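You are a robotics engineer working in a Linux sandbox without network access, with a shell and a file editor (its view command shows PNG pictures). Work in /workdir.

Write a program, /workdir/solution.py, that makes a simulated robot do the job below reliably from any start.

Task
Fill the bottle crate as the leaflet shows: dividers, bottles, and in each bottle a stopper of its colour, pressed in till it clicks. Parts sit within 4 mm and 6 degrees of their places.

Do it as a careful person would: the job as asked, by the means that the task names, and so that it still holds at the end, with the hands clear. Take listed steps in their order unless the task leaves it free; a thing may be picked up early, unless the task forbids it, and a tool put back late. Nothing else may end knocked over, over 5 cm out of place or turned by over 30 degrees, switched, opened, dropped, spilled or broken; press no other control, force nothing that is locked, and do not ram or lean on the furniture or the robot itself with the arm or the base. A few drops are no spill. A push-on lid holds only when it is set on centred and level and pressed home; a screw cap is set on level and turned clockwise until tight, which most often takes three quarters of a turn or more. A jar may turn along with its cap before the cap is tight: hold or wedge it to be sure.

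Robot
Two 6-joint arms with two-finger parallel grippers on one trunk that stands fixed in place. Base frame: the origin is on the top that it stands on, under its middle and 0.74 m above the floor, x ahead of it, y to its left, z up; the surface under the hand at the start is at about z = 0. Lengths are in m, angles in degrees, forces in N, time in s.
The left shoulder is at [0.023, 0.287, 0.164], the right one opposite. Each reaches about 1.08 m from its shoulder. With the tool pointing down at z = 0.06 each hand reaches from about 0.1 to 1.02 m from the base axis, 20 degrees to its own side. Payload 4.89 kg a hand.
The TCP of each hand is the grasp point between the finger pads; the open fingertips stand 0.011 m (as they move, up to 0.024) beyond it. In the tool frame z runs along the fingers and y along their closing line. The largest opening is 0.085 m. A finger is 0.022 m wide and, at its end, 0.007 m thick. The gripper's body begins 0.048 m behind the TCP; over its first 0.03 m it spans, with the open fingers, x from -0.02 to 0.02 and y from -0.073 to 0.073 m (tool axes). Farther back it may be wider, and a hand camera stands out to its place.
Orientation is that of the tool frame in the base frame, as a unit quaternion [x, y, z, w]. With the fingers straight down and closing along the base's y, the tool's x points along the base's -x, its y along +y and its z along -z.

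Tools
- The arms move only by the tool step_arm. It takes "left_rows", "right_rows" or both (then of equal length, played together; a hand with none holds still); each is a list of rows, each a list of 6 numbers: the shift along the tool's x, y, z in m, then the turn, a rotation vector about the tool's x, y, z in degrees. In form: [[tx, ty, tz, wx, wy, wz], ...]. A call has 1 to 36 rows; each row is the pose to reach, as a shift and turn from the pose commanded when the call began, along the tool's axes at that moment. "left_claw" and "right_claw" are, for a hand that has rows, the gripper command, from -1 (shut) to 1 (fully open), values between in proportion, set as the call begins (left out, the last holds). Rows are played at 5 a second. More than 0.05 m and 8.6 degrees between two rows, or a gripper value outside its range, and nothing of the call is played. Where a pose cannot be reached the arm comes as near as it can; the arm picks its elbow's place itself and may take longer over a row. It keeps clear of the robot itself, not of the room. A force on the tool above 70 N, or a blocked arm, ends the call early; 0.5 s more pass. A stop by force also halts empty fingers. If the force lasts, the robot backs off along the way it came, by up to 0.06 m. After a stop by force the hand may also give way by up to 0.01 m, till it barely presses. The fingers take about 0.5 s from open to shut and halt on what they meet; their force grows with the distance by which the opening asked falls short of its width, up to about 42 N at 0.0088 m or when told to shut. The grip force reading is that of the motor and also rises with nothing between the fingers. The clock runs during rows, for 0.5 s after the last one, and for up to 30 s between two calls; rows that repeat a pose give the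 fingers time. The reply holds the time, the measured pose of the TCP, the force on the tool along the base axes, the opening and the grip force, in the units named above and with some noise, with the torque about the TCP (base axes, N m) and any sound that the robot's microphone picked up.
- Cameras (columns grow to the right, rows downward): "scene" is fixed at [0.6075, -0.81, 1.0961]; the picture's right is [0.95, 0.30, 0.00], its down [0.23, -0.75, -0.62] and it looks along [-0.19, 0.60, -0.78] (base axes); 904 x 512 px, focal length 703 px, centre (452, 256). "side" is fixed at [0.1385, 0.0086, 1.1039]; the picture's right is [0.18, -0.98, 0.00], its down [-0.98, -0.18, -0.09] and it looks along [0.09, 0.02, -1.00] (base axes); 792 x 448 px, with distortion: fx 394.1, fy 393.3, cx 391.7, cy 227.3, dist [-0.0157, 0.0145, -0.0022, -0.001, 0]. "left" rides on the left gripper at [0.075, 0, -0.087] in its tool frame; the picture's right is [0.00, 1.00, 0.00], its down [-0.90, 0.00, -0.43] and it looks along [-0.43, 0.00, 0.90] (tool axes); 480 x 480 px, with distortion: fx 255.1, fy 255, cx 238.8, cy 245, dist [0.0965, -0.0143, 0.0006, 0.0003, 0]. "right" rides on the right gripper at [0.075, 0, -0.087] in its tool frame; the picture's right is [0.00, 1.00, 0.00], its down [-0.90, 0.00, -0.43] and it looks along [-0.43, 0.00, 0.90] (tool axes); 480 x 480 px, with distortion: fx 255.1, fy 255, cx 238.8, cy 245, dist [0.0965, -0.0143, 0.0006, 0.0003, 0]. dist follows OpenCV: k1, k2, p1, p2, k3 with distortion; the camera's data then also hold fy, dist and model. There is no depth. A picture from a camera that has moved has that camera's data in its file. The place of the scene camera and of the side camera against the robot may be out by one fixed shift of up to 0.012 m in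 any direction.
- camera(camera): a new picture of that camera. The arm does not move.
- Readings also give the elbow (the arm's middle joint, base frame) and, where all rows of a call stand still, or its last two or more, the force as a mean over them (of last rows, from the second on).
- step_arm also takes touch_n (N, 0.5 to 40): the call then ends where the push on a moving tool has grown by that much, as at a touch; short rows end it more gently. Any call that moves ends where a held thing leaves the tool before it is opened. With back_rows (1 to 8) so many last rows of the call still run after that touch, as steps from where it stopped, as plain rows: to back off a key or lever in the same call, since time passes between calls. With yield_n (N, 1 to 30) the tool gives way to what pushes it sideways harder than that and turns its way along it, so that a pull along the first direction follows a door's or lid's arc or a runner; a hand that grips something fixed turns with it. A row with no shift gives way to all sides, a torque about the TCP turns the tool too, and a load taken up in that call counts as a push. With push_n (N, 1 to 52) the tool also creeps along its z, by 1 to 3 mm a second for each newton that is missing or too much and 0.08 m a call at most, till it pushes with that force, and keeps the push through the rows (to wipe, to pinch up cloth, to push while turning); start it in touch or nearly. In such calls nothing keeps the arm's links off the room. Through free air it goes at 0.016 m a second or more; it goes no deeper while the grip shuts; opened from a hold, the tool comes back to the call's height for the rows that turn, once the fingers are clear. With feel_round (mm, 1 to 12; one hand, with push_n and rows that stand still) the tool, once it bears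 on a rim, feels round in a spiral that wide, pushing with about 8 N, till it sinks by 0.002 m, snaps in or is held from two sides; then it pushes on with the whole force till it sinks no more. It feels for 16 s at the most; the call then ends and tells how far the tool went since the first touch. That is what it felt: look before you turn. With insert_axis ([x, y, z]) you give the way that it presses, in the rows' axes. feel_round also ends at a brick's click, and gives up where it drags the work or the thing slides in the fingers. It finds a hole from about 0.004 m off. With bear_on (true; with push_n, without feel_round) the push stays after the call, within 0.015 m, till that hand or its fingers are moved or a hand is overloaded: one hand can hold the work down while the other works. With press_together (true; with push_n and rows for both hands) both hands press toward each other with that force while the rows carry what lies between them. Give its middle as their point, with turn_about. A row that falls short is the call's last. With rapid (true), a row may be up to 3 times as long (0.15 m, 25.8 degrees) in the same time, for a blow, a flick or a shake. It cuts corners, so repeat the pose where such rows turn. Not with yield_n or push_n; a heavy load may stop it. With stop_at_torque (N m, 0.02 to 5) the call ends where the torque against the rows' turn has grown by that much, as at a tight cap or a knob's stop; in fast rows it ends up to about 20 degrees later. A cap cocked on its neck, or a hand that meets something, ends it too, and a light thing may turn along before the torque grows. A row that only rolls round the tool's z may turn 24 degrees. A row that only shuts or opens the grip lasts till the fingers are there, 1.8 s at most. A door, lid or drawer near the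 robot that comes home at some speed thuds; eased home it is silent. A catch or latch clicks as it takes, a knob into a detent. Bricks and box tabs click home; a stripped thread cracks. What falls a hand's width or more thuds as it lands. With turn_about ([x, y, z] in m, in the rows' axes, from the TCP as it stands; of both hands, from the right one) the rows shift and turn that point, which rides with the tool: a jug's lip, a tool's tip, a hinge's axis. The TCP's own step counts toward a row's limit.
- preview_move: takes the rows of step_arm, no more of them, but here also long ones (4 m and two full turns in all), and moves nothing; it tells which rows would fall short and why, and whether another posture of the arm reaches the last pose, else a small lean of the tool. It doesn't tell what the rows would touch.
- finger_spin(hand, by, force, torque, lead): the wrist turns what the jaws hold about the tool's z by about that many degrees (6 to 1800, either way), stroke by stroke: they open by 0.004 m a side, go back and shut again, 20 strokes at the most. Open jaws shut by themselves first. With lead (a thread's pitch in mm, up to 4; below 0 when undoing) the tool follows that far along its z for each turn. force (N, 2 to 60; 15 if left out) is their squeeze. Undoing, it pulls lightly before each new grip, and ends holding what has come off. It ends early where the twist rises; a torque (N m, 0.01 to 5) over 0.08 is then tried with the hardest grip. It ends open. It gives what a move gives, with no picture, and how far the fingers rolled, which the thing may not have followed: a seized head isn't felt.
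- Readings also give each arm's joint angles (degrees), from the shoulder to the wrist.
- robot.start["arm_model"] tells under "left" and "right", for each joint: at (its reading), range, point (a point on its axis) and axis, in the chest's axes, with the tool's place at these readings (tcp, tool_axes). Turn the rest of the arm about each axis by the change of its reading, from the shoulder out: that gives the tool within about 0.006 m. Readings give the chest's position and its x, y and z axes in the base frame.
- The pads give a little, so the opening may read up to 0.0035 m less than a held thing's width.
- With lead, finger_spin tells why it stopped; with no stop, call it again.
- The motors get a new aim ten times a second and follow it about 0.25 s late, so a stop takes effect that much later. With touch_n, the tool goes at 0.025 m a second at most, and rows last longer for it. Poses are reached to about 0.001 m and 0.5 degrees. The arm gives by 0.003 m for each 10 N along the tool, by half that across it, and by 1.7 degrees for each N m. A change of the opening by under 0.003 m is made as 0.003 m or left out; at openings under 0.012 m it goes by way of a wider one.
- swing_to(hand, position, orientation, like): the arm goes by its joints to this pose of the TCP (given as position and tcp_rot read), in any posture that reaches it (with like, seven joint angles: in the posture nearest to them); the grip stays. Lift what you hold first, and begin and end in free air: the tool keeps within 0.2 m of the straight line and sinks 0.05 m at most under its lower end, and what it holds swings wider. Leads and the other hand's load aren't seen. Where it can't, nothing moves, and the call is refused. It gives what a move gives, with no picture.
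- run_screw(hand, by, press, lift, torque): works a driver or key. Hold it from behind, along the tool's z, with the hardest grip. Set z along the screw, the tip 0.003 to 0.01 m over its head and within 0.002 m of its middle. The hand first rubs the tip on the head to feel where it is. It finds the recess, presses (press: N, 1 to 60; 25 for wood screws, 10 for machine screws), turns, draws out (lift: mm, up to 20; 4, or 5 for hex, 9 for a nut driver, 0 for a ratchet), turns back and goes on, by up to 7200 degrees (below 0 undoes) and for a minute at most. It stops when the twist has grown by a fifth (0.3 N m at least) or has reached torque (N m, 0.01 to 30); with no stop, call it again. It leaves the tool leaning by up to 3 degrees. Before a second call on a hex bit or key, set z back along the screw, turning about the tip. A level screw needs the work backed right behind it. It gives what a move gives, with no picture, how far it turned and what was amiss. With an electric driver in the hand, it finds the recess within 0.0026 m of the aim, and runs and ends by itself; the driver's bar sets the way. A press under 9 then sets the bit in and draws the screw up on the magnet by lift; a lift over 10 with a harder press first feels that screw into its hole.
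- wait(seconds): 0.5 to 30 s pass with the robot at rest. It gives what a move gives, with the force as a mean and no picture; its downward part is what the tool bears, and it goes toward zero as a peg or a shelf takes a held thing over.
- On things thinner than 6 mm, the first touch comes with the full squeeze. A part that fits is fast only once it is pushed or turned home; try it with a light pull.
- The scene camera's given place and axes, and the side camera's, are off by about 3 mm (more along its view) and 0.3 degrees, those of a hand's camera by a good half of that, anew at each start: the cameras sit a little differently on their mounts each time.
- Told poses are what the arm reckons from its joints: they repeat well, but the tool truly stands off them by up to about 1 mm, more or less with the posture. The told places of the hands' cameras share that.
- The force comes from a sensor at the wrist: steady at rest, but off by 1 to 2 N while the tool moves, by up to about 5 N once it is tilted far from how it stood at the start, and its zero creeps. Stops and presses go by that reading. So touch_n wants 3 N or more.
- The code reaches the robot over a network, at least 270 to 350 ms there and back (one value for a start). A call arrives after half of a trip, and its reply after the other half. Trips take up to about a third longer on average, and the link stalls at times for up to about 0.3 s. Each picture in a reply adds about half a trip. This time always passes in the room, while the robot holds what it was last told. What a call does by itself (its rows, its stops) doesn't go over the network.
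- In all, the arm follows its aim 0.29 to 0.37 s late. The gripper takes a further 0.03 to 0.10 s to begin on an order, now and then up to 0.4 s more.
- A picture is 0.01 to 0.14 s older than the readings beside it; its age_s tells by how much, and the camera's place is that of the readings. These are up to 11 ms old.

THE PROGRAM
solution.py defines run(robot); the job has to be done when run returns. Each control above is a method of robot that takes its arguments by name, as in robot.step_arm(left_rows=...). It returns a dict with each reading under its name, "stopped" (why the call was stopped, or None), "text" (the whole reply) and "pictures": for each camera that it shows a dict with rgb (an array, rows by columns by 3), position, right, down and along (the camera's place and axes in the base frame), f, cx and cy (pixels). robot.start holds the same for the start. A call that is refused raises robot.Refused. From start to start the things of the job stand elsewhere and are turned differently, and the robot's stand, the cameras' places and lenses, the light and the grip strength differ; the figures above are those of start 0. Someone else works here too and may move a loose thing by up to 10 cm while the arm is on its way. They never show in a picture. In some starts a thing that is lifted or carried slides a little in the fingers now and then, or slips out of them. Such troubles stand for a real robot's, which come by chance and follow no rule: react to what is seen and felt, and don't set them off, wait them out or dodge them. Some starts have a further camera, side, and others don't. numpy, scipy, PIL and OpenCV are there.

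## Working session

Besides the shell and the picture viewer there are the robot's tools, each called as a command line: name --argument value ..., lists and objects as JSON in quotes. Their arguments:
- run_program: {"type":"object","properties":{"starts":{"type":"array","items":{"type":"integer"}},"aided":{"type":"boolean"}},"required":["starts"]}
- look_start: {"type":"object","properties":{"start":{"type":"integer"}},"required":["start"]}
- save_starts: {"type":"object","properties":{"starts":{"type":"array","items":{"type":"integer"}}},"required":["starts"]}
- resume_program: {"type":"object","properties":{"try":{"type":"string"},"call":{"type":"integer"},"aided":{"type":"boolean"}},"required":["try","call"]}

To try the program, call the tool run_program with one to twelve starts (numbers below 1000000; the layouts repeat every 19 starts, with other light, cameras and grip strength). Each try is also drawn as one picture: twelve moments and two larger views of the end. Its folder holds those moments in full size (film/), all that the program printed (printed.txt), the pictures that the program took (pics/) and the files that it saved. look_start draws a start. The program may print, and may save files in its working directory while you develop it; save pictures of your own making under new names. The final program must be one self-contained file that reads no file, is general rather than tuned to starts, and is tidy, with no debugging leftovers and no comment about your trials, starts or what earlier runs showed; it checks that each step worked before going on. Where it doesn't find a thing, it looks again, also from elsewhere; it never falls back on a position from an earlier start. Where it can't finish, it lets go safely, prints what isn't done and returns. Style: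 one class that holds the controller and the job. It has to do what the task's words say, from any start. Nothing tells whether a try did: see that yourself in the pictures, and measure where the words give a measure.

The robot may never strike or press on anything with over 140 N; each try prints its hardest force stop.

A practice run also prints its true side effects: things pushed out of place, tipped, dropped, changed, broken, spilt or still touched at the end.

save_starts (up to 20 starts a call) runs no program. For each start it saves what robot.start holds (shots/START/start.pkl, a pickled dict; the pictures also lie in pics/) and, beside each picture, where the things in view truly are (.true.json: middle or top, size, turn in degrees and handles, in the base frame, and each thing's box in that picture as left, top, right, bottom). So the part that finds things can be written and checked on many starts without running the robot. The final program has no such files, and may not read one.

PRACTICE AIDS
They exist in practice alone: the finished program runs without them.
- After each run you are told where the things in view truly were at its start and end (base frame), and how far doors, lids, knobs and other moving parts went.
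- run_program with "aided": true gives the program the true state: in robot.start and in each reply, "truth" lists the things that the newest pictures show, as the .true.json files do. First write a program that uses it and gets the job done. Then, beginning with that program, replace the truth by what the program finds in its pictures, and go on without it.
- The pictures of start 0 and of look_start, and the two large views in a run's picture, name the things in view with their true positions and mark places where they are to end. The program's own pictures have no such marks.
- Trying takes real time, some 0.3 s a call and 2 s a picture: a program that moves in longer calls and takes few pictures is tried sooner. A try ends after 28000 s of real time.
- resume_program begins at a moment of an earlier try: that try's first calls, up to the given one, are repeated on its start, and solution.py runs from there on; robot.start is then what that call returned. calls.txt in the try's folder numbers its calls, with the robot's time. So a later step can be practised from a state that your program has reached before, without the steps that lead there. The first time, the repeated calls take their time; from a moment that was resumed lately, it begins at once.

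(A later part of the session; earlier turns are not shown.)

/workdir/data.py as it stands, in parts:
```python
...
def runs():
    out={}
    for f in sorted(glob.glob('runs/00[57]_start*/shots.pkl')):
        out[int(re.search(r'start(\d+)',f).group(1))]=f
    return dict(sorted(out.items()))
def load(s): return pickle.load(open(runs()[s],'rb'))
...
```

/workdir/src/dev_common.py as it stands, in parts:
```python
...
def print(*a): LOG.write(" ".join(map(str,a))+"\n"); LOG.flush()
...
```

```bash
cd /workdir && cat src/50_job.py src/dev_common.py src/dev_truth_only.py data.py t_find.py
```

```text
    # ------------------------------------------------------------------ handling parts

    def handling(self, kind):
        """How a kind of part is handled.

        holds: tool poses in the part's frame, with their leans. turns: the part's symmetries.
        hover: the distance from which the hand looks before it grasps. lift: the first way up.
        entry: how deep the part goes into its seat.
        """
        width, points, behind_tip, leans, turn, hover, lift, entry = {
            "divider": (0.006, [(-0.025, 0, 0.048), (0.025, 0, 0.048)], 0.006, (0, -15, 15), 180, 0.07, 0.03, 0.062),
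            "bottle": (0.03, [(0, 0, 0.145)], 0.02, (0, -15, 15, -30, 30), 15, 0.065, 0.02, 0.064),
            "stopper": (0.03, [(0, 0, 0.022)], 0.006, range(-165, 181, 15), 15, 0.055, 0.025, 0.014)}[kind]
        holds = [(self.backed_off(self.tool_pose(point, 0, lean), self.fingertip(width) - behind_tip), lean)
                 for point in points for lean in leans]
        turns = np.array([self.pose(yaw=yaw) for yaw in range(0, 360, turn)])
        return SimpleNamespace(width=width, opening=width + 0.016, holds=holds, turns=turns,
                               hover=hover, lift=lift, entry=entry)

    def workable(self, poses):
        """Which tool poses point down steeply enough and close along a level line."""
        return (self.tilt_of(poses) > 129) & (np.abs(poses[..., 2, 1]) < 0.12)

    def placings(self, hand, load, targets):
        """The ways to bring a load down on one of the targets, as options."""
        how = self.handling(load.thing.kind)
        options = []
        for target in targets:
            poses = target.pose @ how.turns @ np.linalg.inv(load.grip)
            usable = self.workable(poses)
            if not usable.any():
                continue
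            heights = np.linspace(target.hover, 0, 4)
            tracks = np.array([[self.raised(pose, height) for height in heights] for pose in poses[usable]])
            costs = self.rate(hand, tracks, opening=how.opening, load=load, ignore=target.around)
            options += [SimpleNamespace(hand=hand, track=track, cost=cost + target.cost, target=target, turn=turn)
                        for track, cost, turn in zip(tracks, costs, how.turns[usable])]
        return options

    def grasps(self, part, targets, most_lean=180):
        """The ways to take a part that also let it be brought to one of the targets, as options."""
        how = self.handling(part.kind)
        options = []
        for hand, (hold, lean) in itertools.product(self.HANDS, how.holds):
            relative = how.turns @ hold
            relative = relative[self.workable(part.pose @ relative)]
            if abs(lean) > most_lean or not len(relative):
                continue
            tracks = np.array([self.grasp_track(pose, how) for pose in part.pose @ relative])
            costs = self.rate(hand, tracks, opening=how.opening, ignore=[part])
            if np.isinf(costs).all():
                continue
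            load = SimpleNamespace(thing=part, grip=np.linalg.inv(hold))
            costs += min((o.cost for o in self.placings(hand, load, targets)), default=np.inf)
            options += [SimpleNamespace(hand=hand, track=track, cost=cost, part=part, relative=pose)
                        for track, cost, pose in zip(tracks, costs, relative) if np.isfinite(cost)]
        return options

    def grasp_track(self, grasp, how):
        return np.array([self.backed_off(grasp, how.hover), self.backed_off(grasp, how.hover / 2),
                         self.raised(grasp, how.lift), grasp])

    def pick(self, options):
        """Goes to the best grasp, looks at the part, takes it and lifts it. Returns the hand."""
        how = self.handling(options[0].part.kind)
        option = self.go_to_best(options, how.opening, [o.part for o in options])
        if option is None:
            raise RuntimeError(f"no arm has a free way to the {options[0].part.kind}")
        hand, part = option.hand, option.part
        if not self.measure(part, self.look(hand)):
            raise RuntimeError(f"the {part.kind} is no longer where it was seen")
        track = self.grasp_track(part.pose @ option.relative, how)
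        gaps = self.clearance(hand, self.joints_for(hand, track), how.opening, ignore=[part])
        shift = self.offset(option.track[-1], track[-1])
        if np.linalg.norm(shift[:3]) > 0.012 or np.linalg.norm(shift[3:]) > 15 or gaps.min() < 0.002:
            return None
        self.move(hand, self.backed_off(track[-1], how.hover * 0.7))
        if self.feel(hand, track[-1], 0.005, 5) > 0.002:
            raise RuntimeError(f"the fingers met something on their way to the {part.kind}")
        self.set_fingers(hand, 0)
        if abs(self.opening(hand) - how.width) > 0.0035:
            raise RuntimeError(f"the fingers did not close on the {part.kind}")
        self.held[hand] = SimpleNamespace(thing=part, width=self.opening(hand),
                                          grip=np.linalg.solve(self.aim[hand], part.pose))
        self.move(hand, self.raised(self.aim[hand], how.lift), stride=0.015)
        return hand

    def release(self, hand):
        """Lets go, draws back and looks at the part."""
        load, self.held[hand] = self.held[hand], None
        how = self.handling(load.thing.kind)
        load.thing.pose = self.aim[hand] @ load.grip
        self.set_fingers(hand, how.opening)
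        self.move(hand, self.backed_off(self.aim[hand], how.hover))
        return self.measure(load.thing, self.look(hand))

    def spots_near(self, part, tilt=0):
        """Free places on the table for a part, as targets."""
        room = self.room_at(self.cells, [part])
        from_feet = np.min([np.linalg.norm(self.cells - foot, axis=-1) for foot in self.foot.values()], axis=0)
        worth = (np.minimum(room, 0.12) + np.minimum(from_feet, 0.35) / 2 - self.unseen / 5
                 - 0.2 * np.linalg.norm((self.cells - part.pose[:3, 3])[..., :2], axis=-1))
        worth[(room < 0.05) | np.any(self.cells[..., :2] > self.walls - 0.15, axis=-1)] = -np.inf
        targets = []
        for rank in range(3):
            cell = self.cells[np.unravel_index(np.argmax(worth), worth.shape)]
            worth[np.linalg.norm(self.cells - cell, axis=-1) < 0.08] = -np.inf
            for yaw in range(0, 360, 45) if tilt else [0]:
                pose = self.pose((*cell[:2], 0.015 if tilt else 0), yaw, tilt)
                targets.append(SimpleNamespace(pose=pose, hover=0.04, around=[], cost=0.2 * rank))
        return targets

    def put_down(self, hand, targets):
        load = self.held[hand]
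        option = self.go_to_best(self.placings(hand, load, targets))
        if option is None:
            raise RuntimeError(f"there is no way to put the {load.thing.kind} down")
        self.measure_load(hand, self.look(hand))
        goal = option.target.pose @ option.turn @ np.linalg.inv(load.grip)
        self.move(hand, self.raised(goal, 0.02))
        self.feel(hand, self.raised(goal, -0.004), 0.002, 4)
        self.release(hand)

    # ------------------------------------------------------------------ the job

    def seats(self):
        """The leaflet's steps. The crate's x runs from left to right, as the robot sees it."""
        pitch, floor = self.CELL_PITCH, self.CRATE_FLOOR
        seats = [SimpleNamespace(kind="divider", colour=None, pose=self.pose((x, 0, floor), 90))
                 for x in (-pitch / 2, pitch / 2)]
        for kind, height in (("bottle", floor), ("stopper", floor + self.STOPPER_SEAT)):
            seats += [SimpleNamespace(kind=kind, colour=colour, pose=self.pose((column * pitch, y, height)))
                      for column, colour in enumerate(self.COLUMNS, -1) for y in (pitch / 2, -pitch / 2)]
        return seats

    def crate(self):
        return self.need("crate")[0]

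    def in_crate(self, thing):
        return any(np.all(np.abs(np.linalg.solve(crate.pose, thing.pose)[:2, 3]) < self.CRATE[:2] / 2)
                   for crate in self.known("crate") if crate is not thing)

    def occupant(self, seat, kind=None):
        """The part that sits in a seat, or the one of another kind in the same cell."""
        place = self.crate().pose @ seat.pose
        for thing in self.known(kind or seat.kind, seat.colour):
            offset = self.offset(place, thing.pose)
            if np.linalg.norm(offset[:2]) < 0.012 and (kind or abs(offset[2]) < 0.008):
                return thing
        return None

    def target_for(self, seat):
        """Where a seat is now; base is the thing that takes the part."""
        crate = self.crate()
        entry = self.handling(seat.kind).entry
        if seat.kind == "stopper":
            bottle = self.occupant(seat, "bottle")
            if bottle is None:
                raise RuntimeError("the stopper's bottle is not in its cell")
            return SimpleNamespace(pose=bottle.pose @ self.pose((0, 0, self.STOPPER_SEAT)), base=bottle,
                                   hover=entry + 0.05, around=[bottle], cost=0)
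        dividers = [t for t in self.known("divider") if self.in_crate(t)]
        return SimpleNamespace(pose=crate.pose @ seat.pose, base=crate, hover=entry + 0.03,
                               around=[crate, *dividers], cost=0)

    def fetch(self, seat):
        """Picks up a part for a seat; a stopper that cannot go straight in is first stood up."""
        parts = self.need(seat.kind, seat.colour, lambda thing: not self.in_crate(thing))
        target = self.target_for(seat)
        options = [option for part in parts for option in self.grasps(part, [target], most_lean=30)]
        if options:
            return self.pick(options)
        for part, tilt in itertools.product(parts if seat.kind == "stopper" else [], (0, 90)):
            spots = self.spots_near(part, tilt)
            options = self.grasps(part, spots)
            if options:
                hand = self.pick(options)
                return hand and self.put_down(hand, spots)
        raise RuntimeError(f"no {seat.kind} can be reached")

    def insert(self, hand, seat):
        """Brings the held part over its seat, lines it up by sight and lowers it in by touch."""
        load, target = self.held[hand], self.target_for(seat)
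        option = self.go_to_best(self.placings(hand, load, [target]), ignore=target.around)
        if option is None:
            raise RuntimeError(f"no free way to the {seat.kind}'s seat")
        view = self.look(hand)
        if not self.measure(target.base, view):
            raise RuntimeError(f"the {target.base.kind} is no longer where it was seen")
        self.measure_load(hand, view)
        goal = self.target_for(seat).pose @ option.turn @ np.linalg.inv(load.grip)
        if np.linalg.norm(self.offset(option.track[-1], goal)[:3]) > 0.008:
            return
        entry, clicks = self.handling(seat.kind).entry, self.clicks
        self.move(hand, self.raised(goal, entry + 0.007), stride=0.015)
        short = 0
        for height, stride in ((entry - 0.006, 0.001), (0.005, 0.004), (-0.003, 0.001)):
            short = height + self.feel(hand, self.raised(goal, height), stride, 4)
            if short > height + 0.001:
                break
        if short > 0.006:
            raise RuntimeError(f"the {seat.kind} stopped {short * 1000:.0f} mm above its seat")
        load.thing.clicked = self.clicks > clicks
        self.release(hand)

    def press_home(self, stopper):
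        """Presses a stopper with the shut fingertips, harder and harder until it clicks."""
        above = stopper.pose[:3, 3] + (0, 0, 0.03 + self.fingertip(0))
        tracks = np.array([[self.raised(self.tool_pose(above, yaw), height) for height in (0.02, 0)]
                           for yaw in range(0, 360, 15)])
        options = [SimpleNamespace(hand=hand, track=track, cost=cost) for hand in self.HANDS
                   for track, cost in zip(tracks, self.rate(hand, tracks, opening=0.02, ignore=[stopper]))]
        option = self.go_to_best(options, 0, [stopper])
        if option is None:
            raise RuntimeError("no free way to press the stopper")
        hand, clicks = option.hand, self.clicks
        self.feel(hand, self.raised(option.track[-1], -0.008), 0.003, 4)
        for force in (12, 22, 32, 42, 52):
            if self.clicks == clicks:
                self.play(hand, [self.aim[hand]] * 8, push_n=force)
        self.move(hand, self.raised(option.track[-1], 0.04))
        stopper.clicked = self.clicks > clicks
        if not stopper.clicked:
            raise RuntimeError("the stopper did not click")

    def back_away(self):
        """After trouble: empty fingers open, and a hand that is down among things rises."""
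        if self.last_pose is None:
            return
        hand, start = self.last_pose
        self.failed_poses.append(self.last_pose)
        self.last_pose = None
        if not self.held[hand] and self.opening(hand) < 0.045:
            self.set_fingers(hand, self.opening(hand) + 0.014)
        if np.linalg.norm(self.offset(self.aim[hand], start)[:3]) < 0.12:
            self.move(hand, self.raised(self.aim[hand], max(start[2, 3] - self.aim[hand][2, 3], 0)))

    def complete(self, seat):
        """Works on one step until it is done. Returns whether it is."""
        self.failed_poses = []
        for _ in range(16):
            try:
                holder = next((hand for hand in self.HANDS if self.held[hand]), None)
                part = None if holder else self.occupant(seat)
                if holder:
                    self.insert(holder, seat)
                elif part is None:
                    self.fetch(seat)
                elif seat.kind == "stopper" and not part.clicked:
                    self.press_home(part)
                else:
                    return True
            except (RuntimeError, self.robot.Refused) as trouble:
                print(f"Trying again: {trouble}.")
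                self.back_away()
        return False

    def run(self):
        self.survey()
        for seat in self.seats():
            if not self.complete(seat):
                print(f"Not done: {seat.colour} {seat.kind}.")
                break
        for hand in self.HANDS:
            postures = self.rest_postures(hand)[:6]
            self.go_to_best([SimpleNamespace(hand=hand, track=pose[None], cost=rank)
                             for rank, pose in enumerate(self.skeleton(hand, postures)[0])])

import pickle, time, traceback, builtins
LOG=open("log.txt","w")
def print(*a): LOG.write(" ".join(map(str,a))+"\n"); LOG.flush()
def r3(v,n=3): return np.round(np.array(v,float),n).tolist()
class Spy:
    """logs calls, keeps pictures"""
    def __init__(s,robot):
        s.r=robot; s.start=robot.start; s.Refused=robot.Refused; s.shots=[]; s.truth=robot.start.get('truth'); s.c=None; s.n=0; s.state=robot.start
    def step_arm(s,**k):
        r=s.r.step_arm(**k); s.n+=1; s.state=r
        h='left' if 'left_rows' in k else 'right'
        extra=[l for l in r['text'].split('\n') if not re.match(r'(t:|left|right|chest|truth)',l)]
        o={a:b for a,b in k.items() if 'rows' not in a}
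        tgt=s.c.displaced(s.c.aim[h],np.array(k[h+'_rows'][-1])); m=s.c.pose(r[h+'_position']); m[:3,:3]=Rotation.from_quat(r[h+'_tcp_rot']).as_matrix()
        print(f"    #{s.n} t{r['t']} {h[0]} n{len(k[h+'_rows'])}",{a:round(b,2) for a,b in o.items()},r[h+'_position'],'e',r3(s.c.offset(tgt,m)*[1e3,1e3,1e3,1,1,1],1),'F',r[h+'_wrist_force'],'w',r[h+'_gripper_width'],' | '.join(extra)[:300])
        return r
    def camera(s,camera):
        r=s.r.camera(camera=camera); s.n+=1; s.truth=r.get('truth'); c=s.c
        p=dict(r['pictures'][camera]); 
        p['rgb']=None
        L=c.held[camera]
        s.shots.append(dict(n=s.n,hand=camera,pic=p,truth=s.truth,tag=getattr(c,'tag',''),caller=[f.name for f in traceback.extract_stack()[-4:-1]],
            state={k:v for k,v in c.state.items() if k not in('pictures','truth','arm_model','text')},
            things=[(t.kind,t.colour,t.pose.copy(),t.serial) for t in c.things],held=L and (L.thing.serial,L.grip.copy()),mount=c.mount[camera].copy()))
        print(f"    #{s.n} picture {len(s.shots)-1} {camera}")
        return r
    def preview_move(s,**k):
        r=s.r.preview_move(**k); s.n+=1
        if 'short' in r['text']: print('    PREVIEW',r['text'][:20],r['text'][r['text'].find('('):][:150])
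        return r
    def __getattr__(s,k): return getattr(s.r,k)
class Logged:
    def complete(s,seat):
        s.tag=f"{seat.kind} {seat.colour} {r3(seat.pose[:2,3])}"; print('STEP',s.tag,'cpu %.0f'%time.process_time()); return super().complete(seat)
    def pick(s,options): print('  pick'); return super().pick(options)
    def insert(s,*a): print('  insert'); return super().insert(*a)
    def put_down(s,*a): print('  put_down'); return super().put_down(*a)
    def press_home(s,*a): print('  press'); return super().press_home(*a)
def drive(robot,cls):
    spy=Spy(robot); c=cls(spy); spy.c=c
    try: c.run(); print('END t',c.state['t'],'cpu %.0f'%time.process_time())
    except Exception: print('CRASH',traceback.format_exc())
    if getattr(robot,'fake',0)!=1: pickle.dump(dict(shots=spy.shots,start=dict(robot.start)),open('shots.pkl','wb'))
    return c
LYING={(0.28,-0.41):-83,(0.43,-0.25):-10,(0.26,-0.18):90}
class Truth(Logged,CrateFiller):
    def parse(s,t):
        w=t['name'].split(); kind=w[-1]; colour=w[0] if kind in('bottle','stopper') else None
        P=s.pose(t['centre'],t['yaw'])
        if kind=='stopper' and t['tilt']>30:
            P=s.pose(t['centre'],t.get('dir',LYING.get(tuple(np.round(t['centre'][:2],2)),t['yaw'])),t['tilt'])
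        if kind in('crate','leaflet') and t['yaw']>0: P=s.pose(t['centre'],t['yaw']-180)
        return kind,colour,P@s.pose((0,0,-t['size'][2]/2))
    def study(s,view):
        view.seen=[]; s.view=view
        for t in s.robot.truth:
            kind,colour,P=s.parse(t)
            if kind=='crate': s.walls=np.maximum(s.walls,[0.79,P[1,3]+0.66])
            c=[x for x in s.known(kind,colour) if x not in view.seen]
            d=[np.linalg.norm(x.pose[:3,3]-P[:3,3]) for x in c]
            full=len(s.known(kind,colour))>=(2 if kind in('bottle','stopper','divider') else 1)
            if c and (min(d)<0.03 or full):
                x=c[int(np.argmin(d))]
                if kind in('bottle','stopper','divider') and t['tilt']<30:
                    k=(s.yaw_of(x.pose)-t['yaw'])
                    P=P@s.pose(yaw=k if kind!='divider' else 180*round(k/180))
                if kind=='stopper' and t['tilt']>150: P=s.pose(P[:3,3],s.yaw_of(x.pose),180)
                held=any(l and l.thing is x for l in s.held.values())
                if min(d)>0.003 or (held and t['tilt']>2): print('  MOVED' if not held else '  SLID',t['name'],r3(x.pose[:3,3],4),'->',r3(P[:3,3]),'tilt',t['tilt'],'yaw',t['yaw'])
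                if held: view.load=P,t
                else: x.pose=P
            else: x=s.add(kind,colour,P); print('  new',t['name'],t['centre'],t['tilt'])
            view.seen.append(x)
    def measure(s,thing,view):
        print('  measure',thing.kind,r3(thing.pose[:3,3]),thing in view.seen); return True
    def measure_load(s,hand,view):
        L=s.held[hand]
        if hasattr(view,'load'):
            P,t=view.load; mid=np.array([0,0,t['size'][2]/2]); d=np.array(t['centre'])-s.apply(view.tool@L.grip,mid)
            print('  load offset',r3(d*1e3,1),'tilt',t['tilt'])
            if np.linalg.norm(d)>0.0015: L.grip=np.linalg.inv(view.tool)@s.pose(d)@view.tool@L.grip
def run(robot): return drive(robot,Truth)
import pickle,glob,re,numpy as np,cv2
def runs():
    out={}
    for f in sorted(glob.glob('runs/00[57]_start*/shots.pkl')):
        out[int(re.search(r'start(\d+)',f).group(1))]=f
    return dict(sorted(out.items()))
def load(s): return pickle.load(open(runs()[s],'rb'))
def alltruth(d):
    T={}
    for r in [d['start']]+d['shots']:
        for t in r['truth']: T[(t['name'],round(t['centre'][0],2),round(t['centre'][1],2))]=t
    return list(T.values())
def bgr(p): return np.ascontiguousarray(p['rgb'][...,::-1])
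from types import SimpleNamespace
def filler(d,cls=None):
    import core
    return (cls or core.CrateFiller)(SimpleNamespace(start=d['start']))
def mkview(c,sh):
    c.state=sh['state']; h=sh['hand']; p=sh['pic']
    v=c.view_from(h,c.joints(h),c.lens_pose(p)@np.linalg.inv(c.told_mount[h])); v.rgb=p['rgb']; return v
PAL={'table':(50,50,70),'divider':(0,110,255),'wood':(255,120,0),'paper':(150,150,150),'red':(0,0,255),'green':(0,220,0),'cream':(255,255,255)}
def classimg(v):
    im=np.zeros(v.rgb.shape,np.float32)
    for k,col in PAL.items():
        m=v.maps[k][...,None]; im=im*(1-m)+m*np.array(col)
    im[~v.free]*=0.3
    return np.uint8(im)
def compare(c,T):
    """matches things with truth: returns list of (name, err mm, tilt pair), missing, ghosts"""
    out=[];miss=[];used=[]
    for t in T:
        w=t['name'].split(); kind=w[-1]; col=w[0] if kind in('bottle','stopper') else None
        C=[x for x in c.known(kind,col) if x not in used]
        d=[np.array(t['centre'])-c.apply(x.pose,[0,0,t['size'][2]/2]) for x in C]
        n=[np.linalg.norm(v) for v in d]
        if C and min(n)<(0.08 if kind=='leaflet' else 0.03):
            i=int(np.argmin(n)); x=C[i]; used.append(x)
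            out.append((kind,col,np.round(-d[i]*1e3,1),round(float((c.yaw_of(x.pose)-t['yaw']+90)%180-90),1),int(round(c.tilt_of(x.pose))),t['tilt'],x))
        else: miss.append((t['name'],t['centre'][:2]))
    return out,miss,[(x.kind,x.colour,np.round(x.pose[:2,3],2).tolist(),int(c.tilt_of(x.pose))) for x in c.things if x not in used]
def overlay(c,v,things=None):
    im=np.ascontiguousarray(np.uint8(255*(v.rgb[...,::-1]/255)**0.8))
    for x in things or c.things:
        for sh in c.shapes_of([x]):
            if np.max((sh-v.lens[:3,3])@v.lens[:3,2])>0:
                cv2.polylines(im,[cv2.convexHull(np.int32(np.clip(c.project(v,sh),-3000,3000)*16))],True,(255,255,0) if x.kind!='stopper' else (255,0,255),1,cv2.LINE_AA,4)
    return im
from data import *; from mont import montage
import sys,time
from multiprocessing import Pool
def one(s):
    d=load(s); c=filler(d); T=alltruth(d); ims=[]; t0=time.process_time(); log=[]
    sv=[x for x in d['shots'] if x['tag'] in('first','survey')]
    for k,sh in enumerate(d['shots'] if ALL else sv):
        v=mkview(c,sh); before=list(c.things); c.study(v); ims.append(overlay(c,v))
        out,miss,gh=compare(c,T)
        new=[g for g,x in zip(gh,[x for x in c.things if x not in [o[-1] for o in out]]) if x not in before]
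        if new: log.append(f'   {k} ghost {new}')
        if k==len(sv)-1 or k==len(d['shots'])-1:
            log.append(f"{s} after {k}: cpu {time.process_time()-t0:.0f} miss {miss} ghosts {gh} off {[(o[0],o[2].tolist(),o[3],o[4],o[5]) for o in out if np.linalg.norm(o[2])>(8 if o[0]!='leaflet' else 12) or abs(o[4]-o[5])>5]}")
    for i,im in enumerate(ims): cv2.imwrite(f'v/f{s}_{i}.png',im)
    return '\n'.join(log)
ALL='all' in sys.argv
S=[int(a) for a in sys.argv[1:] if a!='all'] or list(runs())
with Pool(2) as p:
    for r in p.imap(one,S): print(r,flush=True)
```

```bash
cd /workdir && cat fake.py src/dev_collect.py cam.py mont.py lay.py; ls runs; ls runs/005_start0 runs/008_start0; cat start0/pics/000_scene.true.json 2>/dev/null | head -50; ls shots/0 shots/0/pics
```

```text
"""kinematic stand-in for planner tests: python3 fake.py starts...  (>=100: random layouts)"""
import sys,pickle,os,numpy as np,copy,time
from types import SimpleNamespace as NS
from scipy.spatial.transform import Rotation as R
sys.path.insert(0,'/workdir')
import lay,data
class Refused(Exception): pass
SIZE=dict(crate=[.204,.142,.07],block=[.17,.118,.02],rack=[.1,.096,.026],leaflet=[.42,.193,.265],bottle=[.05,.05,.15],stopper=[.03,.03,.03],divider=[.127,.006,.064])
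def layout(s):
    if os.path.exists(f'/workdir/layouts/{s}.pkl'): return pickle.load(open(f'/workdir/layouts/{s}.pkl','rb'))
    return data.alltruth(data.load(s)) if s in data.runs() else None
class Fake:
    fake=1; Refused=Refused
    def __init__(s,S,start,truth):
        s.start=start; s.k=S.Truth(NS(start=start)); s.state={k:v for k,v in start.items() if k not in('pictures','truth')}
        s.cmd={h:s.k.measured(h) for h in s.k.HANDS}; s.T=[]; s.held={}; s.t=0; s.mingap=1
        for t in truth:
            kind,col,P=s.k.parse(t); x=s.k.add(kind,col,P); x.name=t['name']; x.size=t['size']
        s.k.walls=np.array([.81,s.k.known('crate')[0].pose[1,3]+.68])
    def step_arm(s,**k):
        h='left' if 'left_rows' in k else 'right'; rows=np.array(k[h+'_rows']); c=s.k
        P=np.array([s.cmd[h]]+[c.displaced(s.cmd[h],r) for r in rows])
        for a,b in zip(P,P[1:]):
            o=c.offset(a,b)
            if np.linalg.norm(o[:3])>.05 or np.linalg.norm(o[3:])>8.6: raise Refused('row too long')
        q=c.joints_for(h,P); text=''
        if np.isnan(q).any(): raise Exception('unreachable row')
        if np.abs(np.diff(q,axis=0)).max()>40: print('JUMP',h,np.round(q))
        s.cmd[h]=P[-1]; s.t+=len(rows)*.2+1
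        st=s.state=dict(s.state); c.state=st
        if h+'_claw' in k:
            w=(k[h+'_claw']+1)/2*.085; s.held.pop(h,None)
            if w<.003:
                for x in c.things:
                    pt={'bottle':.145,'stopper':.022,'divider':.048}.get(x.kind)
                    if pt is None: continue
                    l=np.linalg.solve(P[-1],x.pose@[0,0,pt,1])
                    if abs(l[0])<(.04 if x.kind=='divider' else .012) and abs(l[1])<.008 and -.01<l[2]<.03 and st[h+'_gripper_width']>x.size[1]*.5+.012 and 'n' not in k and len(rows)==3:
                        s.held[h]=(x,np.linalg.solve(P[-1],x.pose)); w=.006 if x.kind=='divider' else .03
            st[h+'_gripper_width']=w
        if h in s.held: s.held[h][0].pose=P[-1]@s.held[h][1]
        if len(rows)>3 and 'touch_n' not in k and 'push_n' not in k and np.linalg.norm(rows[-1][:3])>.1:
            g=c.clearance(h,q[1:],load=h in s.held and NS(thing=s.held[h][0],grip=s.held[h][1]) or None).min()
            if g<s.mingap: s.mingap=g
        if k.get('push_n',0)>20: text='heard: snap'
        st.update({h+'_position':np.round(P[-1][:3,3],4).tolist(),h+'_tcp_rot':R.from_matrix(P[-1][:3,:3]).as_quat().tolist(),h+'_joint angles':np.insert(q[-1],2,0).tolist(),'stopped':None,'text':text,'t':round(s.t,1)})
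        return st
    def preview_move(s,**k): return dict(text='ok')
    def camera(s,camera):
        c=s.k; h=camera; v=c.view_from(h,c.joints(h),s.cmd[h]); T=[]; s.t+=.6
        for x in c.things:
            if x.kind in('bottle','stopper','divider') and not any(x is y[0] for y in s.held.values()) and x.pose[2,3]<.002 and c.tilt_of(x.pose)<10: x.pose[2,3]=0
            m=c.apply(x.pose,[0,0,x.size[2]/2]); pts=np.r_[[m],c.shapes_of([x])[0] if x.kind in('leaflet','crate') else [m]]
            if c.sample(v.free,c.project(v,pts)[None]).max()>.5:
                tilt=int(round(c.tilt_of(x.pose))); T.append(dict(name=x.name,centre=m.tolist(),size=x.size,yaw=float(c.yaw_of(x.pose)),tilt=tilt,dir=np.degrees(np.arctan2(x.pose[1,2],x.pose[0,2]))))
        return dict(pictures={h:dict(position=v.lens[:3,3],right=v.lens[:3,0],down=v.lens[:3,1],along=v.lens[:3,2],rgb=None)},truth=T)
def complete_truth(s):
    T=layout(s) or lay.truth(s); names=[t['name'] for t in T]
    if 'bottle crate' not in names:
        cy={6:-.06,10:-.06,11:-.01,12:-.01,15:-.06,16:-.01}[s]; T.append(dict(name='bottle crate',centre=[.31 if s==6 else .36,cy,.035],size=SIZE['crate'],yaw=-90,tilt=0))
    return T
if __name__=='__main__':
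    import solution as S
    for s in map(int,sys.argv[1:]):
        start=pickle.load(open(f'/workdir/shots/{s%19}/start.pkl','rb')); t0=time.process_time()
        S.LOG=open(f'/workdir/v/fake{s}.txt','w'); f=Fake(S,start,complete_truth(s)); c=S.run(f); L=open(f'/workdir/v/fake{s}.txt').read().split('\n')
        first=[i for i,l in enumerate(L) if l.startswith('STEP')]
        print(s,'t',c.state['t'],'cpu %.0f'%(time.process_time()-t0),'survey pics',sum('picture' in l for l in L[:first[0] if first else None]),'mingap %.3f'%f.mingap,'put_down',sum('put_down' in l for l in L),sorted({l for l in L if l.startswith(('Trying','Not done','CRASH'))}),flush=True)

import pickle, time
LOG=open("log.txt","w")
def print(*a): LOG.write(" ".join(map(str,a))+"\n"); LOG.flush()
def run(robot):
    c=CrateFiller(robot)
    shots=[]; T={}
    def note(r):
        for t in r['truth']: T[(t['name'],round(t['centre'][0],2),round(t['centre'][1],2))]=t
        c.things=[]
        for t in T.values():
            k=t['name'].split()[-1]; P=c.pose([*t['centre'][:2],0],t['yaw'])
            if k=='divider': P[2,3]=0.012
            c.things.append(SimpleNamespace(kind=k,pose=P,name=t['name']))
            if k=='crate': c.walls=np.array([0.79,t['centre'][1]+0.66])
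    def snap(h,tag):
        r=robot.camera(camera=h); note(r)
        shots.append(dict(tag=tag,hand=h,pic=r['pictures'][h],state={k:v for k,v in c.state.items() if k not in('pictures','truth','arm_model')},truth=r['truth']))
    c.walls=np.maximum(c.walls,[0.79,0.55]); note(robot.start)
    def best(hands,poses,ignore=(),opening=0.085):
        for h in hands:
            q=c.joints_for(h,poses); cl=c.clearance(h,q,opening,other=None,ignore=ignore)
            cost=np.nan_to_num(np.abs(q-c.posture(h))@[0,0,0,0,0,0.001])+np.arange(len(poses))*0.003-10*np.minimum(cl,0.025)
            cost[cl<0.008]=1e9
            for i in np.argsort(cost)[:3]:
                if cost[i]<1e9 and c.room_for(h,q[i],opening=opening) is not None: return h,poses[i]
        return None,None
    for h in c.HANDS:
        p=c.aim[h][:3,3].copy(); q=c.posture(h).copy()
        pan=q[0]
        goal=np.array([pan,-5,80,0,90,q[5]]); 
        P=c.skeleton(h,np.array([pan,-12,92,80,90,q[5]]))[0][0]
        P=c.tool_pose(P[:3,3],0,20)
        try:
            c.travel(h,P); snap(h,'first')
        except RuntimeError as e: print('first',h,e)
    cy=[t for t in c.things if t.kind=='crate']; cy=cy[0].pose[1,3] if cy else 0
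    for h,x,y,lean in [('left',0.55,cy+0.3,15),('left',0.3,cy+0.2,20),('left',0.45,cy,20),('right',0.58,cy-0.35,15),('right',0.33,cy-0.38,20),('right',0.33,cy-0.12,20)]:
        h,P=best([h,c.other(h)],[c.tool_pose([x+dx,y,0.34],yaw,lean) for dx in (0,0.05,0.1) for yaw in (0,20,-20)])
        if P is None: print('no survey pose',x,y); continue
        try:
            c.travel(h,P); snap(h,'survey')
        except RuntimeError as e: print('survey',h,e)
    for t in list(c.things):
        if t.kind not in ('bottle','stopper','crate','divider'): continue
        z={'bottle':0.215,'stopper':0.09,'crate':0.17,'divider':0.15}[t.kind]
        hands=['left','right'] if t.kind=='bottle' else ['right','left']
        yaws=[c.yaw_of(t.pose)] if t.kind=='divider' else [0,15,-15,30,-30,45,-45,60,-60,90,-90,120,-120,150,-150,180]
        t0=time.process_time()
        h,P=best(hands,[c.tool_pose([*t.pose[:2,3],z],yaw,lean) for lean in (0,-20,20) for yaw in yaws],opening=0.06)
        if P is None: print('no pose for',t.name,t.pose[:2,3]); continue
        try:
            c.travel(h,P,opening=0.06); snap(h,t.name)
            print(t.name,t.pose[:2,3],h,np.round(c.joints(h)),'err',np.round(c.offset(P,c.measured(h))*[1e3,1e3,1e3,1,1,1],1),'cpu %.1f'%(time.process_time()-t0))
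        except RuntimeError as e: print('FAIL',t.name,t.pose[:2,3],h,e,np.round(c.joints(h)),np.round(c.joints_for(h,P)),np.round(c.joints(c.other(h))),c.state['text'].split('\n')[-1])
    pickle.dump(dict(shots=shots,start={k:v for k,v in robot.start.items()}),open('shots.pkl','wb'))
    print('done',c.state['t'])
import numpy as np, cv2, pickle, json
def proj(p,P):
    P=np.asarray(P,float); R=np.array([p['right'],p['down'],p['along']],float)
    c=(P-np.array(p['position']))@R.T
    z=np.maximum(c[...,2],1e-6); x=c[...,0]/z; y=c[...,1]/z
    k=p.get('dist',np.zeros(5)); r2=np.minimum(x*x+y*y,3)
    g=1+k[0]*r2+k[1]*r2**2+k[4]*r2**3
    xd=x*g+2*k[2]*x*y+k[3]*(r2+2*x*x); yd=y*g+k[2]*(r2+2*y*y)+2*k[3]*x*y
    return np.stack([p['f']*xd+p['cx'],p.get('fy',p['f'])*yd+p['cy']],-1)
def ray(p,uv):
    K=np.array([[p['f'],0,p['cx']],[0,p.get('fy',p['f']),p['cy']],[0,0,1]])
    n=cv2.undistortPoints(np.array(uv,float).reshape(-1,1,2),K,np.array(p.get('dist',np.zeros(5)),float)).reshape(-1,2)
    return np.c_[n,np.ones(len(n))]@np.array([p['right'],p['down'],p['along']])
def hit(p,uv,z):
    d=ray(p,uv); o=np.array(p['position']); return o+d*((z-o[2])/d[:,2])[:,None]
def rect(p,o,u,v,w,h,res):
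    a,b=np.meshgrid((np.arange(int(w/res))+.5)*res-w/2,(np.arange(int(h/res))+.5)*res-h/2)
    P=np.array(o)+a[...,None]*np.array(u)+b[...,None]*np.array(v)
    m=proj(p,P).astype(np.float32)
    return cv2.remap(p['rgb'],m[...,0],m[...,1],cv2.INTER_CUBIC)[...,::-1].copy()
def load(f):
    d=pickle.load(open(f,'rb')); return list(d['pictures'].values())[0],d
import sys, cv2, numpy as np
def montage(files, cols, scale=1.0, out='v/m.png', labels=None):
    ims=[cv2.imread(f) if isinstance(f,str) else f for f in files]
    ims=[cv2.resize(i,None,fx=scale,fy=scale,interpolation=cv2.INTER_AREA if scale<1 else cv2.INTER_CUBIC) for i in ims]
    h=max(i.shape[0] for i in ims); w=max(i.shape[1] for i in ims)
    rows=(len(ims)+cols-1)//cols
    M=np.zeros((rows*h,cols*w,3),np.uint8)
    for k,i in enumerate(ims):
        i=i.copy()
        lab = labels[k] if labels else (files[k] if isinstance(files[k],str) else str(k))
        cv2.putText(i,str(lab)[-40:],(4,14),cv2.FONT_HERSHEY_SIMPLEX,0.45,(0,255,255),1,cv2.LINE_AA)
        M[(k//cols)*h:(k//cols)*h+i.shape[0],(k%cols)*w:(k%cols)*w+i.shape[1]]=i
    cv2.imwrite(out,M)
if __name__=='__main__':
    montage(sys.argv[4:],int(sys.argv[2]),float(sys.argv[3]),sys.argv[1])
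import json,glob,pickle,sys
def truth(s):
    T={}
    for f in glob.glob(f'shots/{s}/pics/*.true.json'):
        for t in json.load(open(f))['things']:
            T[(t['name'],tuple(t['centre']))]=t
    return sorted(T.values(),key=lambda t:(t['name'].split()[-1],t['name']))
if __name__=='__main__':
  for s in map(int,sys.argv[1:]):
    d=pickle.load(open(f'shots/{s}/start.pkl','rb'))
    print('==',s,'L',d['left_position'],'R',d['right_position'],'chest',d['chest position'], 'hand f',d['pictures']['left']['f'],d['pictures']['left']['rgb'].shape)
    print('   '+'; '.join(f"{''.join(w[:3] for w in t['name'].split() if w!='liqueur')} {t['centre'][0]:.3f},{t['centre'][1]:.3f}"+(f" y{t['yaw']:.0f}" if 'bottle' not in t['name'] and ('stopper' not in t['name'] or t['tilt']) else '')+(f" T{t['tilt']}" if t['tilt'] else '') for t in truth(s)))
002_start1
003_start1
004_start1
005_start0
005_start3
005_start5
006_start0
007_start1
007_start13
007_start14
007_start17
007_start18
007_start2
007_start4
007_start7
007_start8
007_start9
008_start0
008_start1
008_start3
009_start0
runs/005_start0:
calls.txt
film
film.png
pics
printed.txt
shots.pkl
solution.py

runs/008_start0:
calls.txt
film
film.png
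log.txt
pics
printed.txt
solution.py
shots/0:
pics
start.pkl

shots/0/pics:
000_left.json
000_left.png
000_left.true.json
000_right.json
000_right.png
000_right.true.json
000_scene.json
000_scene.png
000_scene.true.json
000_side.json
000_side.png
000_side.true.json
```

```bash
cd /workdir && ls runs/009_start0 && cat runs/009_start0/printed.txt | head -20; head -c 1500 runs/009_start0/log.txt; python3 - <<'E'
from data import *
for s in runs():
    d=load(s); print(s,len(d['shots']),[x['tag'][:14] for x in d['shots']][8:], d['shots'][0]['pic']['rgb'].shape, d['shots'][0]['pic']['f'])
E
```

```text
calls.txt
film
film.png
pics
printed.txt
probe.pkl
solution.py
0 23 ['slotted divide', 'slotted divide', 'cream liqueur ', 'cream liqueur ', 'red liqueur bo', 'red liqueur bo', 'green liqueur ', 'green liqueur ', 'cream stopper', 'cream stopper', 'red stopper', 'red stopper', 'green stopper', 'green stopper', 'bottle crate'] (480, 480, 3) 255.1
1 23 ['slotted divide', 'slotted divide', 'cream liqueur ', 'cream liqueur ', 'red liqueur bo', 'red liqueur bo', 'green liqueur ', 'green liqueur ', 'cream stopper', 'cream stopper', 'red stopper', 'red stopper', 'green stopper', 'green stopper', 'bottle crate'] (480, 480, 3) 255.1
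2 22 ['slotted divide', 'slotted divide', 'cream liqueur ', 'cream liqueur ', 'red liqueur bo', 'green liqueur ', 'green liqueur ', 'cream stopper', 'cream stopper', 'red stopper', 'red stopper', 'green stopper', 'green stopper', 'bottle crate'] (480, 480, 3) 255.1
3 22 ['slotted divide', 'slotted divide', 'cream liqueur ', 'cream liqueur ', 'red liqueur bo', 'red liqueur bo', 'green liqueur ', 'green liqueur ', 'cream stopper', 'cream stopper', 'red stopper', 'red stopper', 'green stopper', 'bottle crate'] (480, 480, 3) 255.1
4 22 ['slotted divide', 'slotted divide', 'cream liqueur ', 'cream liqueur ', 'red liqueur bo', 'red liqueur bo', 'green liqueur ', 'green liqueur ', 'cream stopper', 'cream stopper', 'red stopper', 'red stopper', 'green stopper', 'bottle crate'] (480, 480, 3) 255.1
5 22 ['slotted divide', 'cream liqueur ', 'cream liqueur ', 'red liqueur bo', 'red liqueur bo', 'green liqueur ', 'green liqueur ', 'cream stopper', 'red stopper', 'red stopper', 'green stopper', 'green stopper', 'bottle crate', 'cream stopper'] (480, 480, 3) 255.1
7 23 ['slotted divide', 'slotted divide', 'cream liqueur ', 'cream liqueur ', 'red liqueur bo', 'red liqueur bo', 'green liqueur ', 'green liqueur ', 'cream stopper', 'cream stopper', 'red stopper', 'red stopper', 'green stopper', 'green stopper', 'bottle crate'] (480, 480, 3) 255.1
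8 23 ['slotted divide', 'slotted divide', 'cream liqueur ', 'cream liqueur ', 'red liqueur bo', 'red liqueur bo', 'green liqueur ', 'green liqueur ', 'cream stopper', 'cream stopper', 'red stopper', 'red stopper', 'green stopper', 'green stopper', 'bottle crate'] (480, 480, 3) 255.1
9 22 ['slotted divide', 'slotted divide', 'cream liqueur ', 'cream liqueur ', 'red liqueur bo', 'red liqueur bo', 'green liqueur ', 'green liqueur ', 'cream stopper', 'cream stopper', 'red stopper', 'green stopper', 'green stopper', 'bottle crate'] (480, 480, 3) 255.1
13 22 ['slotted divide', 'slotted divide', 'cream liqueur ', 'cream liqueur ', 'red liqueur bo', 'red liqueur bo', 'green liqueur ', 'cream stopper', 'cream stopper', 'red stopper', 'red stopper', 'green stopper', 'green stopper', 'bottle crate'] (480, 480, 3) 255.1
14 21 ['slotted divide', 'slotted divide', 'cream liqueur ', 'cream liqueur ', 'red liqueur bo', 'red liqueur bo', 'green liqueur ', 'green liqueur ', 'cream stopper', 'red stopper', 'red stopper', 'green stopper', 'bottle crate'] (480, 480, 3) 255.1
17 23 ['slotted divide', 'slotted divide', 'cream liqueur ', 'cream liqueur ', 'red liqueur bo', 'red liqueur bo', 'green liqueur ', 'green liqueur ', 'cream stopper', 'cream stopper', 'red stopper', 'red stopper', 'green stopper', 'green stopper', 'bottle crate'] (480, 480, 3) 255.1
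18 23 ['slotted divide', 'slotted divide', 'cream liqueur ', 'cream liqueur ', 'red liqueur bo', 'red liqueur bo', 'green liqueur ', 'green liqueur ', 'cream stopper', 'cream stopper', 'red stopper', 'red stopper', 'green stopper', 'bottle crate', 'green stopper'] (480, 480, 3) 255.1head: cannot open 'runs/009_start0/log.txt' for reading: No such file or directory
```

View /workdir/start0/pics/000_scene.png

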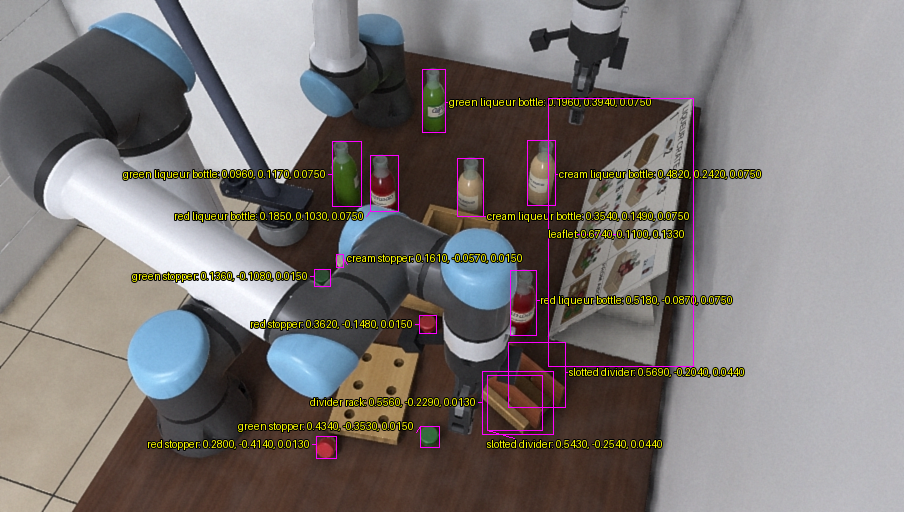

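```bash
cd /workdir && export OMP_NUM_THREADS=1 && cat src/dev_common.py src/dev_truth_only.py > src/dev_truth.py && ./mk truth && time python3 t_find.py 2>&1 | cut -c1-700
```

```text
   0 ghost [('bottle', 'green', [0.12, 0.12], 89), ('bottle', 'cream', [0.36, -0.21], 89)]
   1 ghost [('stopper', 'cream', [0.59, -0.09], 0)]
0 after 7: cpu 5 miss [] ghosts [('divider', None, [0.55, -0.21], 0), ('bottle', 'cream', [0.36, -0.21], 89), ('stopper', 'cream', [0.59, -0.09], 0)] off [('stopper', [1.3, -0.9, 2.0], -1.7, 0, 62)]
   0 ghost [('rack', None, [0.32, -0.14], 0), ('stopper', 'red', [0.19, 0.39], 0)]
   3 ghost [('stopper', 'red', [0.18, 0.42], 0)]
1 after 7: cpu 4 miss [('red liqueur bottle', [0.178, 0.382])] ghosts [('rack', None, [0.32, -0.14], 0), ('stopper', 'red', [0.19, 0.39], 0), ('stopper', 'red', [0.18, 0.42], 0)] off []
2 after 7: cpu 4 miss [] ghosts [] off [('stopper', [4.7, -3.3, 2.0], 20.5, 0, 62)]
3 after 7: cpu 4 miss [] ghosts [] off []
   0 ghost [('bottle', 'cream', [0.48, -0.17], 89)]
   5 ghost [('leaflet', None, [0.83, -0.39], 0)]
4 after 7: cpu 5 miss [] ghosts [('bottle', 'cream', [0.48, -0.17], 89), ('leaflet', None, [0.83, -0.39], 0)] off []
5 after 6: cpu 4 miss [] ghosts [] off []
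7 after 7: cpu 5 miss [] ghosts [] off [('stopper', [-0.1, -3.0, 0.0], 34.7, 90, 0)]
   0 ghost [('bottle', 'cream', [0.45, -0.19], 89)]
   3 ghost [('leaflet', None, [0.04, 0.26], 0)]
   4 ghost [('stopper', 'cream', [0.25, 0.36], 89)]
8 after 7: cpu 5 miss [('cream liqueur bottle', [0.225, 0.37]), ('divider rack', [0.497, -0.223])] ghosts [('bottle', 'cream', [0.44, -0.22], 89), ('leaflet', None, [0.04, 0.26], 0), ('stopper', 'cream', [0.25, 0.36], 89)] off []
   0 ghost [('bottle', 'green', [0.2, -0.02], 89), ('bottle', 'cream', [0.6, -0.15], 89)]
   1 ghost [('bottle', 'green', [0.21, -0.06], 89), ('bottle', 'cream', [0.54, -0.25], 89)]
   3 ghost [('bottle', 'green', [0.19, -0.02], 89)]
9 after 7: cpu 5 miss [('divider rack', [0.576, -0.207])] ghosts [('bottle', 'cream', [0.54, -0.25], 89)] off []
   0 ghost [('bottle', 'green', [0.41, 0.17], 89)]
   1 ghost [('stopper', 'cream', [0.82, -0.41], 89)]
   3 ghost [('stopper', 'green', [0.39, 0.15], 0)]
13 after 7: cpu 5 miss [('green liqueur bottle', [0.403, 0.143])] ghosts [('bottle', 'green', [0.43, 0.16], 89), ('stopper', 'cream', [0.82, -0.41], 89), ('stopper', 'green', [0.39, 0.15], 0)] off [('stopper', [0.5, 3.8, 2.0], 54.4, 0, 62)]
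   0 ghost [('divider', None, [0.51, -0.33], 89), ('bottle', 'cream', [0.26, -0.26], 89)]
   3 ghost [('leaflet', None, [0.03, 0.23], 0)]
14 after 7: cpu 5 miss [('slotted divider', [0.505, -0.303]), ('green stopper', [0.722, -0.227])] ghosts [('divider', None, [0.51, -0.33], 89), ('bottle', 'cream', [0.26, -0.26], 89), ('leaflet', None, [0.03, 0.23], 0)] off []
17 after 7: cpu 4 miss [('green liqueur bottle', [0.216, 0.315])] ghosts [] off []
   0 ghost [('divider', None, [0.52, -0.36], 89), ('bottle', 'cream', [0.37, -0.3], 89), ('leaflet', None, [0.03, 0.06], 0)]
   2 ghost [('stopper', 'cream', [0.59, -0.16], 0)]
   7 ghost [('stopper', 'cream', [0.62, -0.15], 89)]
18 after 7: cpu 6 miss [('slotted divider', [0.513, -0.334])] ghosts [('divider', None, [0.52, -0.36], 89), ('bottle', 'cream', [0.37, -0.3], 89), ('leaflet', None, [0.03, 0.06], 0), ('stopper', 'cream', [0.58, -0.17], 0), ('stopper', 'cream', [0.62, -0.15], 89)] off [('leaflet', [0.1, 36.7, -0.5], -1.9, 0, 0)]
real	0m35.185s
user	1m2.944s
sys	0m0.695s
```

```bash
cd /workdir && cat runs/009_start0/printed.txt | head; cat runs/009_start0/calls.txt | head -5; ls runs/008_start1/pics | head -80 | tr '\n' ' '; grep -n "picture\|STEP\|pick\|insert\|Trying\|put_down\|press" runs/008_start1/log.txt | head -150 | cut -c1-80 | tr '\n' ';'
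```

```text
1 2.5 s step_arm
2 4.8 s step_arm
3 5.2 s preview_move
4 5.6 s preview_move
5 6.0 s preview_move
000_left.json 000_left.png 000_right.json 000_right.png 000_scene.json 000_scene.png 000_side.json 000_side.png 002_left.json 002_left.png 005_right.json 005_right.png 007_right.json 007_right.png 010_left.json 010_left.png 013_left.json 013_left.png 015_right.json 015_right.png 018_left.json 018_left.png 021_left.json 021_left.png 024_left.json 024_left.png 032_left.json 032_left.png 039_left.json 039_left.png 045_left.json 045_left.png 055_left.json 055_left.png 057_left.json 057_left.png 065_left.json 065_left.png 074_left.json 074_left.png 077_left.json 077_left.png 085_left.json 085_left.png 093_left.json 093_left.png 096_left.json 096_left.png 103_left.json 103_left.png 111_left.json 111_left.png 113_left.json 113_left.png 121_left.json 121_left.png 129_left.json 129_left.png 133_right.json 133_right.png 140_right.json 140_right.png 148_right.json 148_right.png 150_right.json 150_right.png 157_right.json 157_right.png 165_right.json 165_right.png 167_right.json 167_right.png 174_right.json 174_right.png 181_right.json 181_right.png 184_right.json 184_right.png 192_right.json 192_right.png 2:    #2 picture 0 left;20:    #4 picture 1 right;23:    #6 picture 2 right;26:    #8 picture 3 left;28:    #10 picture 4 left;30:    #12 picture 5 right;32:    #14 picture 6 left;34:    #16 picture 7 left;35:STEP divider None [-0.031, 0.0] cpu 2;36:  pick;38:    #18 picture 8 left;44:  insert;46:    #24 picture 9 left;51:Trying again: the divider stopped 59 mm above its seat.;53:  insert;55:    #29 picture 10 left;61:Trying again: the divider stopped 58 mm above its seat.;63:  insert;65:    #34 picture 11 left;74:    #41 picture 12 left;76:STEP divider None [0.031, 0.0] cpu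 3;77:  pick;79:    #43 picture 13 left;85:  insert;87:    #49 picture 14 left;96:    #56 picture 15 left;98:STEP bottle cream [-0.062, 0.031] cpu 3;99:  pick;101:    #58 picture 16 left;107:  insert;109:    #64 picture 17 left;118:    #71 picture 18 left;120:STEP bottle cream [-0.062, -0.031] cpu 3;121:  pick;123:    #73 picture 19 left;129:  insert;131:    #79 picture 20 left;140:    #86 picture 21 left;142:STEP bottle red [0.0, 0.031] cpu 4;143:  pick;145:    #88 picture 22 left;151:  insert;153:    #94 picture 23 left;162:    #101 picture 24 left;164:STEP bottle red [0.0, -0.031] cpu 4;165:  pick;168:    #104 picture 25 right;174:  insert;176:    #110 picture 26 right;185:    #117 picture 27 right;187:STEP bottle green [0.062, 0.031] cpu 5;188:  pick;190:    #119 picture 28 right;196:  insert;198:    #125 picture 29 right;207:    #132 picture 30 right;209:STEP bottle green [0.062, -0.031] cpu 6;210:  pick;212:    #134 picture 31 right;218:  insert;220:    #140 picture 32 right;229:    #147 picture 33 right;231:STEP stopper cream [-0.062, 0.031] cpu 6;232:  pick;234:    #149 picture 34 right;240:  insert;242:Trying again: the stopper slipped out of the fingers.;244:  pick;246:    #157 picture 35 right;253:  insert;255:    #163 picture 36 right;264:    #170 picture 37 right;266:  press;273:STEP stopper cream [-0.062, -0.031] cpu 7;274:  pick;276:    #178 picture 38 right;281:Trying again: the fingers did not close on the stopper.;284:  pick;286:    #185 picture 39 right;289:  pick;291:    #187 picture 40 right;297:  put_down;299:    #193 picture 41 right;306:    #198 picture 42 right;308:  pick;310:    #200 picture 43 right;316:  put_down;318:    #206 picture 44 right;325:    #211 picture 45 right;328:  pick;330:    #213 picture 46 right;336:  put_down;338:    #219 picture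 47 right;345:    #224 picture 48 right;348:  pick;350:    #226 picture 49 right;356:  put_down;358:    #232 picture 50 right;365:    #237 picture 51 right;367:  pick;369:    #239 picture 52 right;375:  put_down;377:    #245 picture 53 right;384:    #250 picture 54 right;386:  pick;388:    #252 picture 55 right;394:  put_down;396:    #258 picture 56 right;403:    #263 picture 57 right;406:  pick;408:    #265 picture 58 right;414:  put_down;416:    #271 picture 59 right;423:    #276 picture 60 right;426:  pick;428:    #278 picture 61 right;434:  put_down;436:    #284 picture 62 right;443:    #289 picture 63 right;446:  pick;448:    #291 picture 64 right;454:  put_down;456:    #297 picture 65 right;460:Trying again: the stopper slipped out of the fingers.;464:    #302 picture 66 right;466:Trying again: no stopper can be reached.;468:Trying again: no stopper can be reached.;469:Trying again: no stopper can be reached.;470:Trying again: no stopper can be reached.;471:Trying again: no stopper can be reached.;
```

```bash
cd /workdir && python3 mont.py v/m.png 4 1 $(for n in 018 024 039 045 055 057 065 074 077 085 093 096; do ls runs/008_start1/pics/${n}_*.png; done)
```

```text
(no output)
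```

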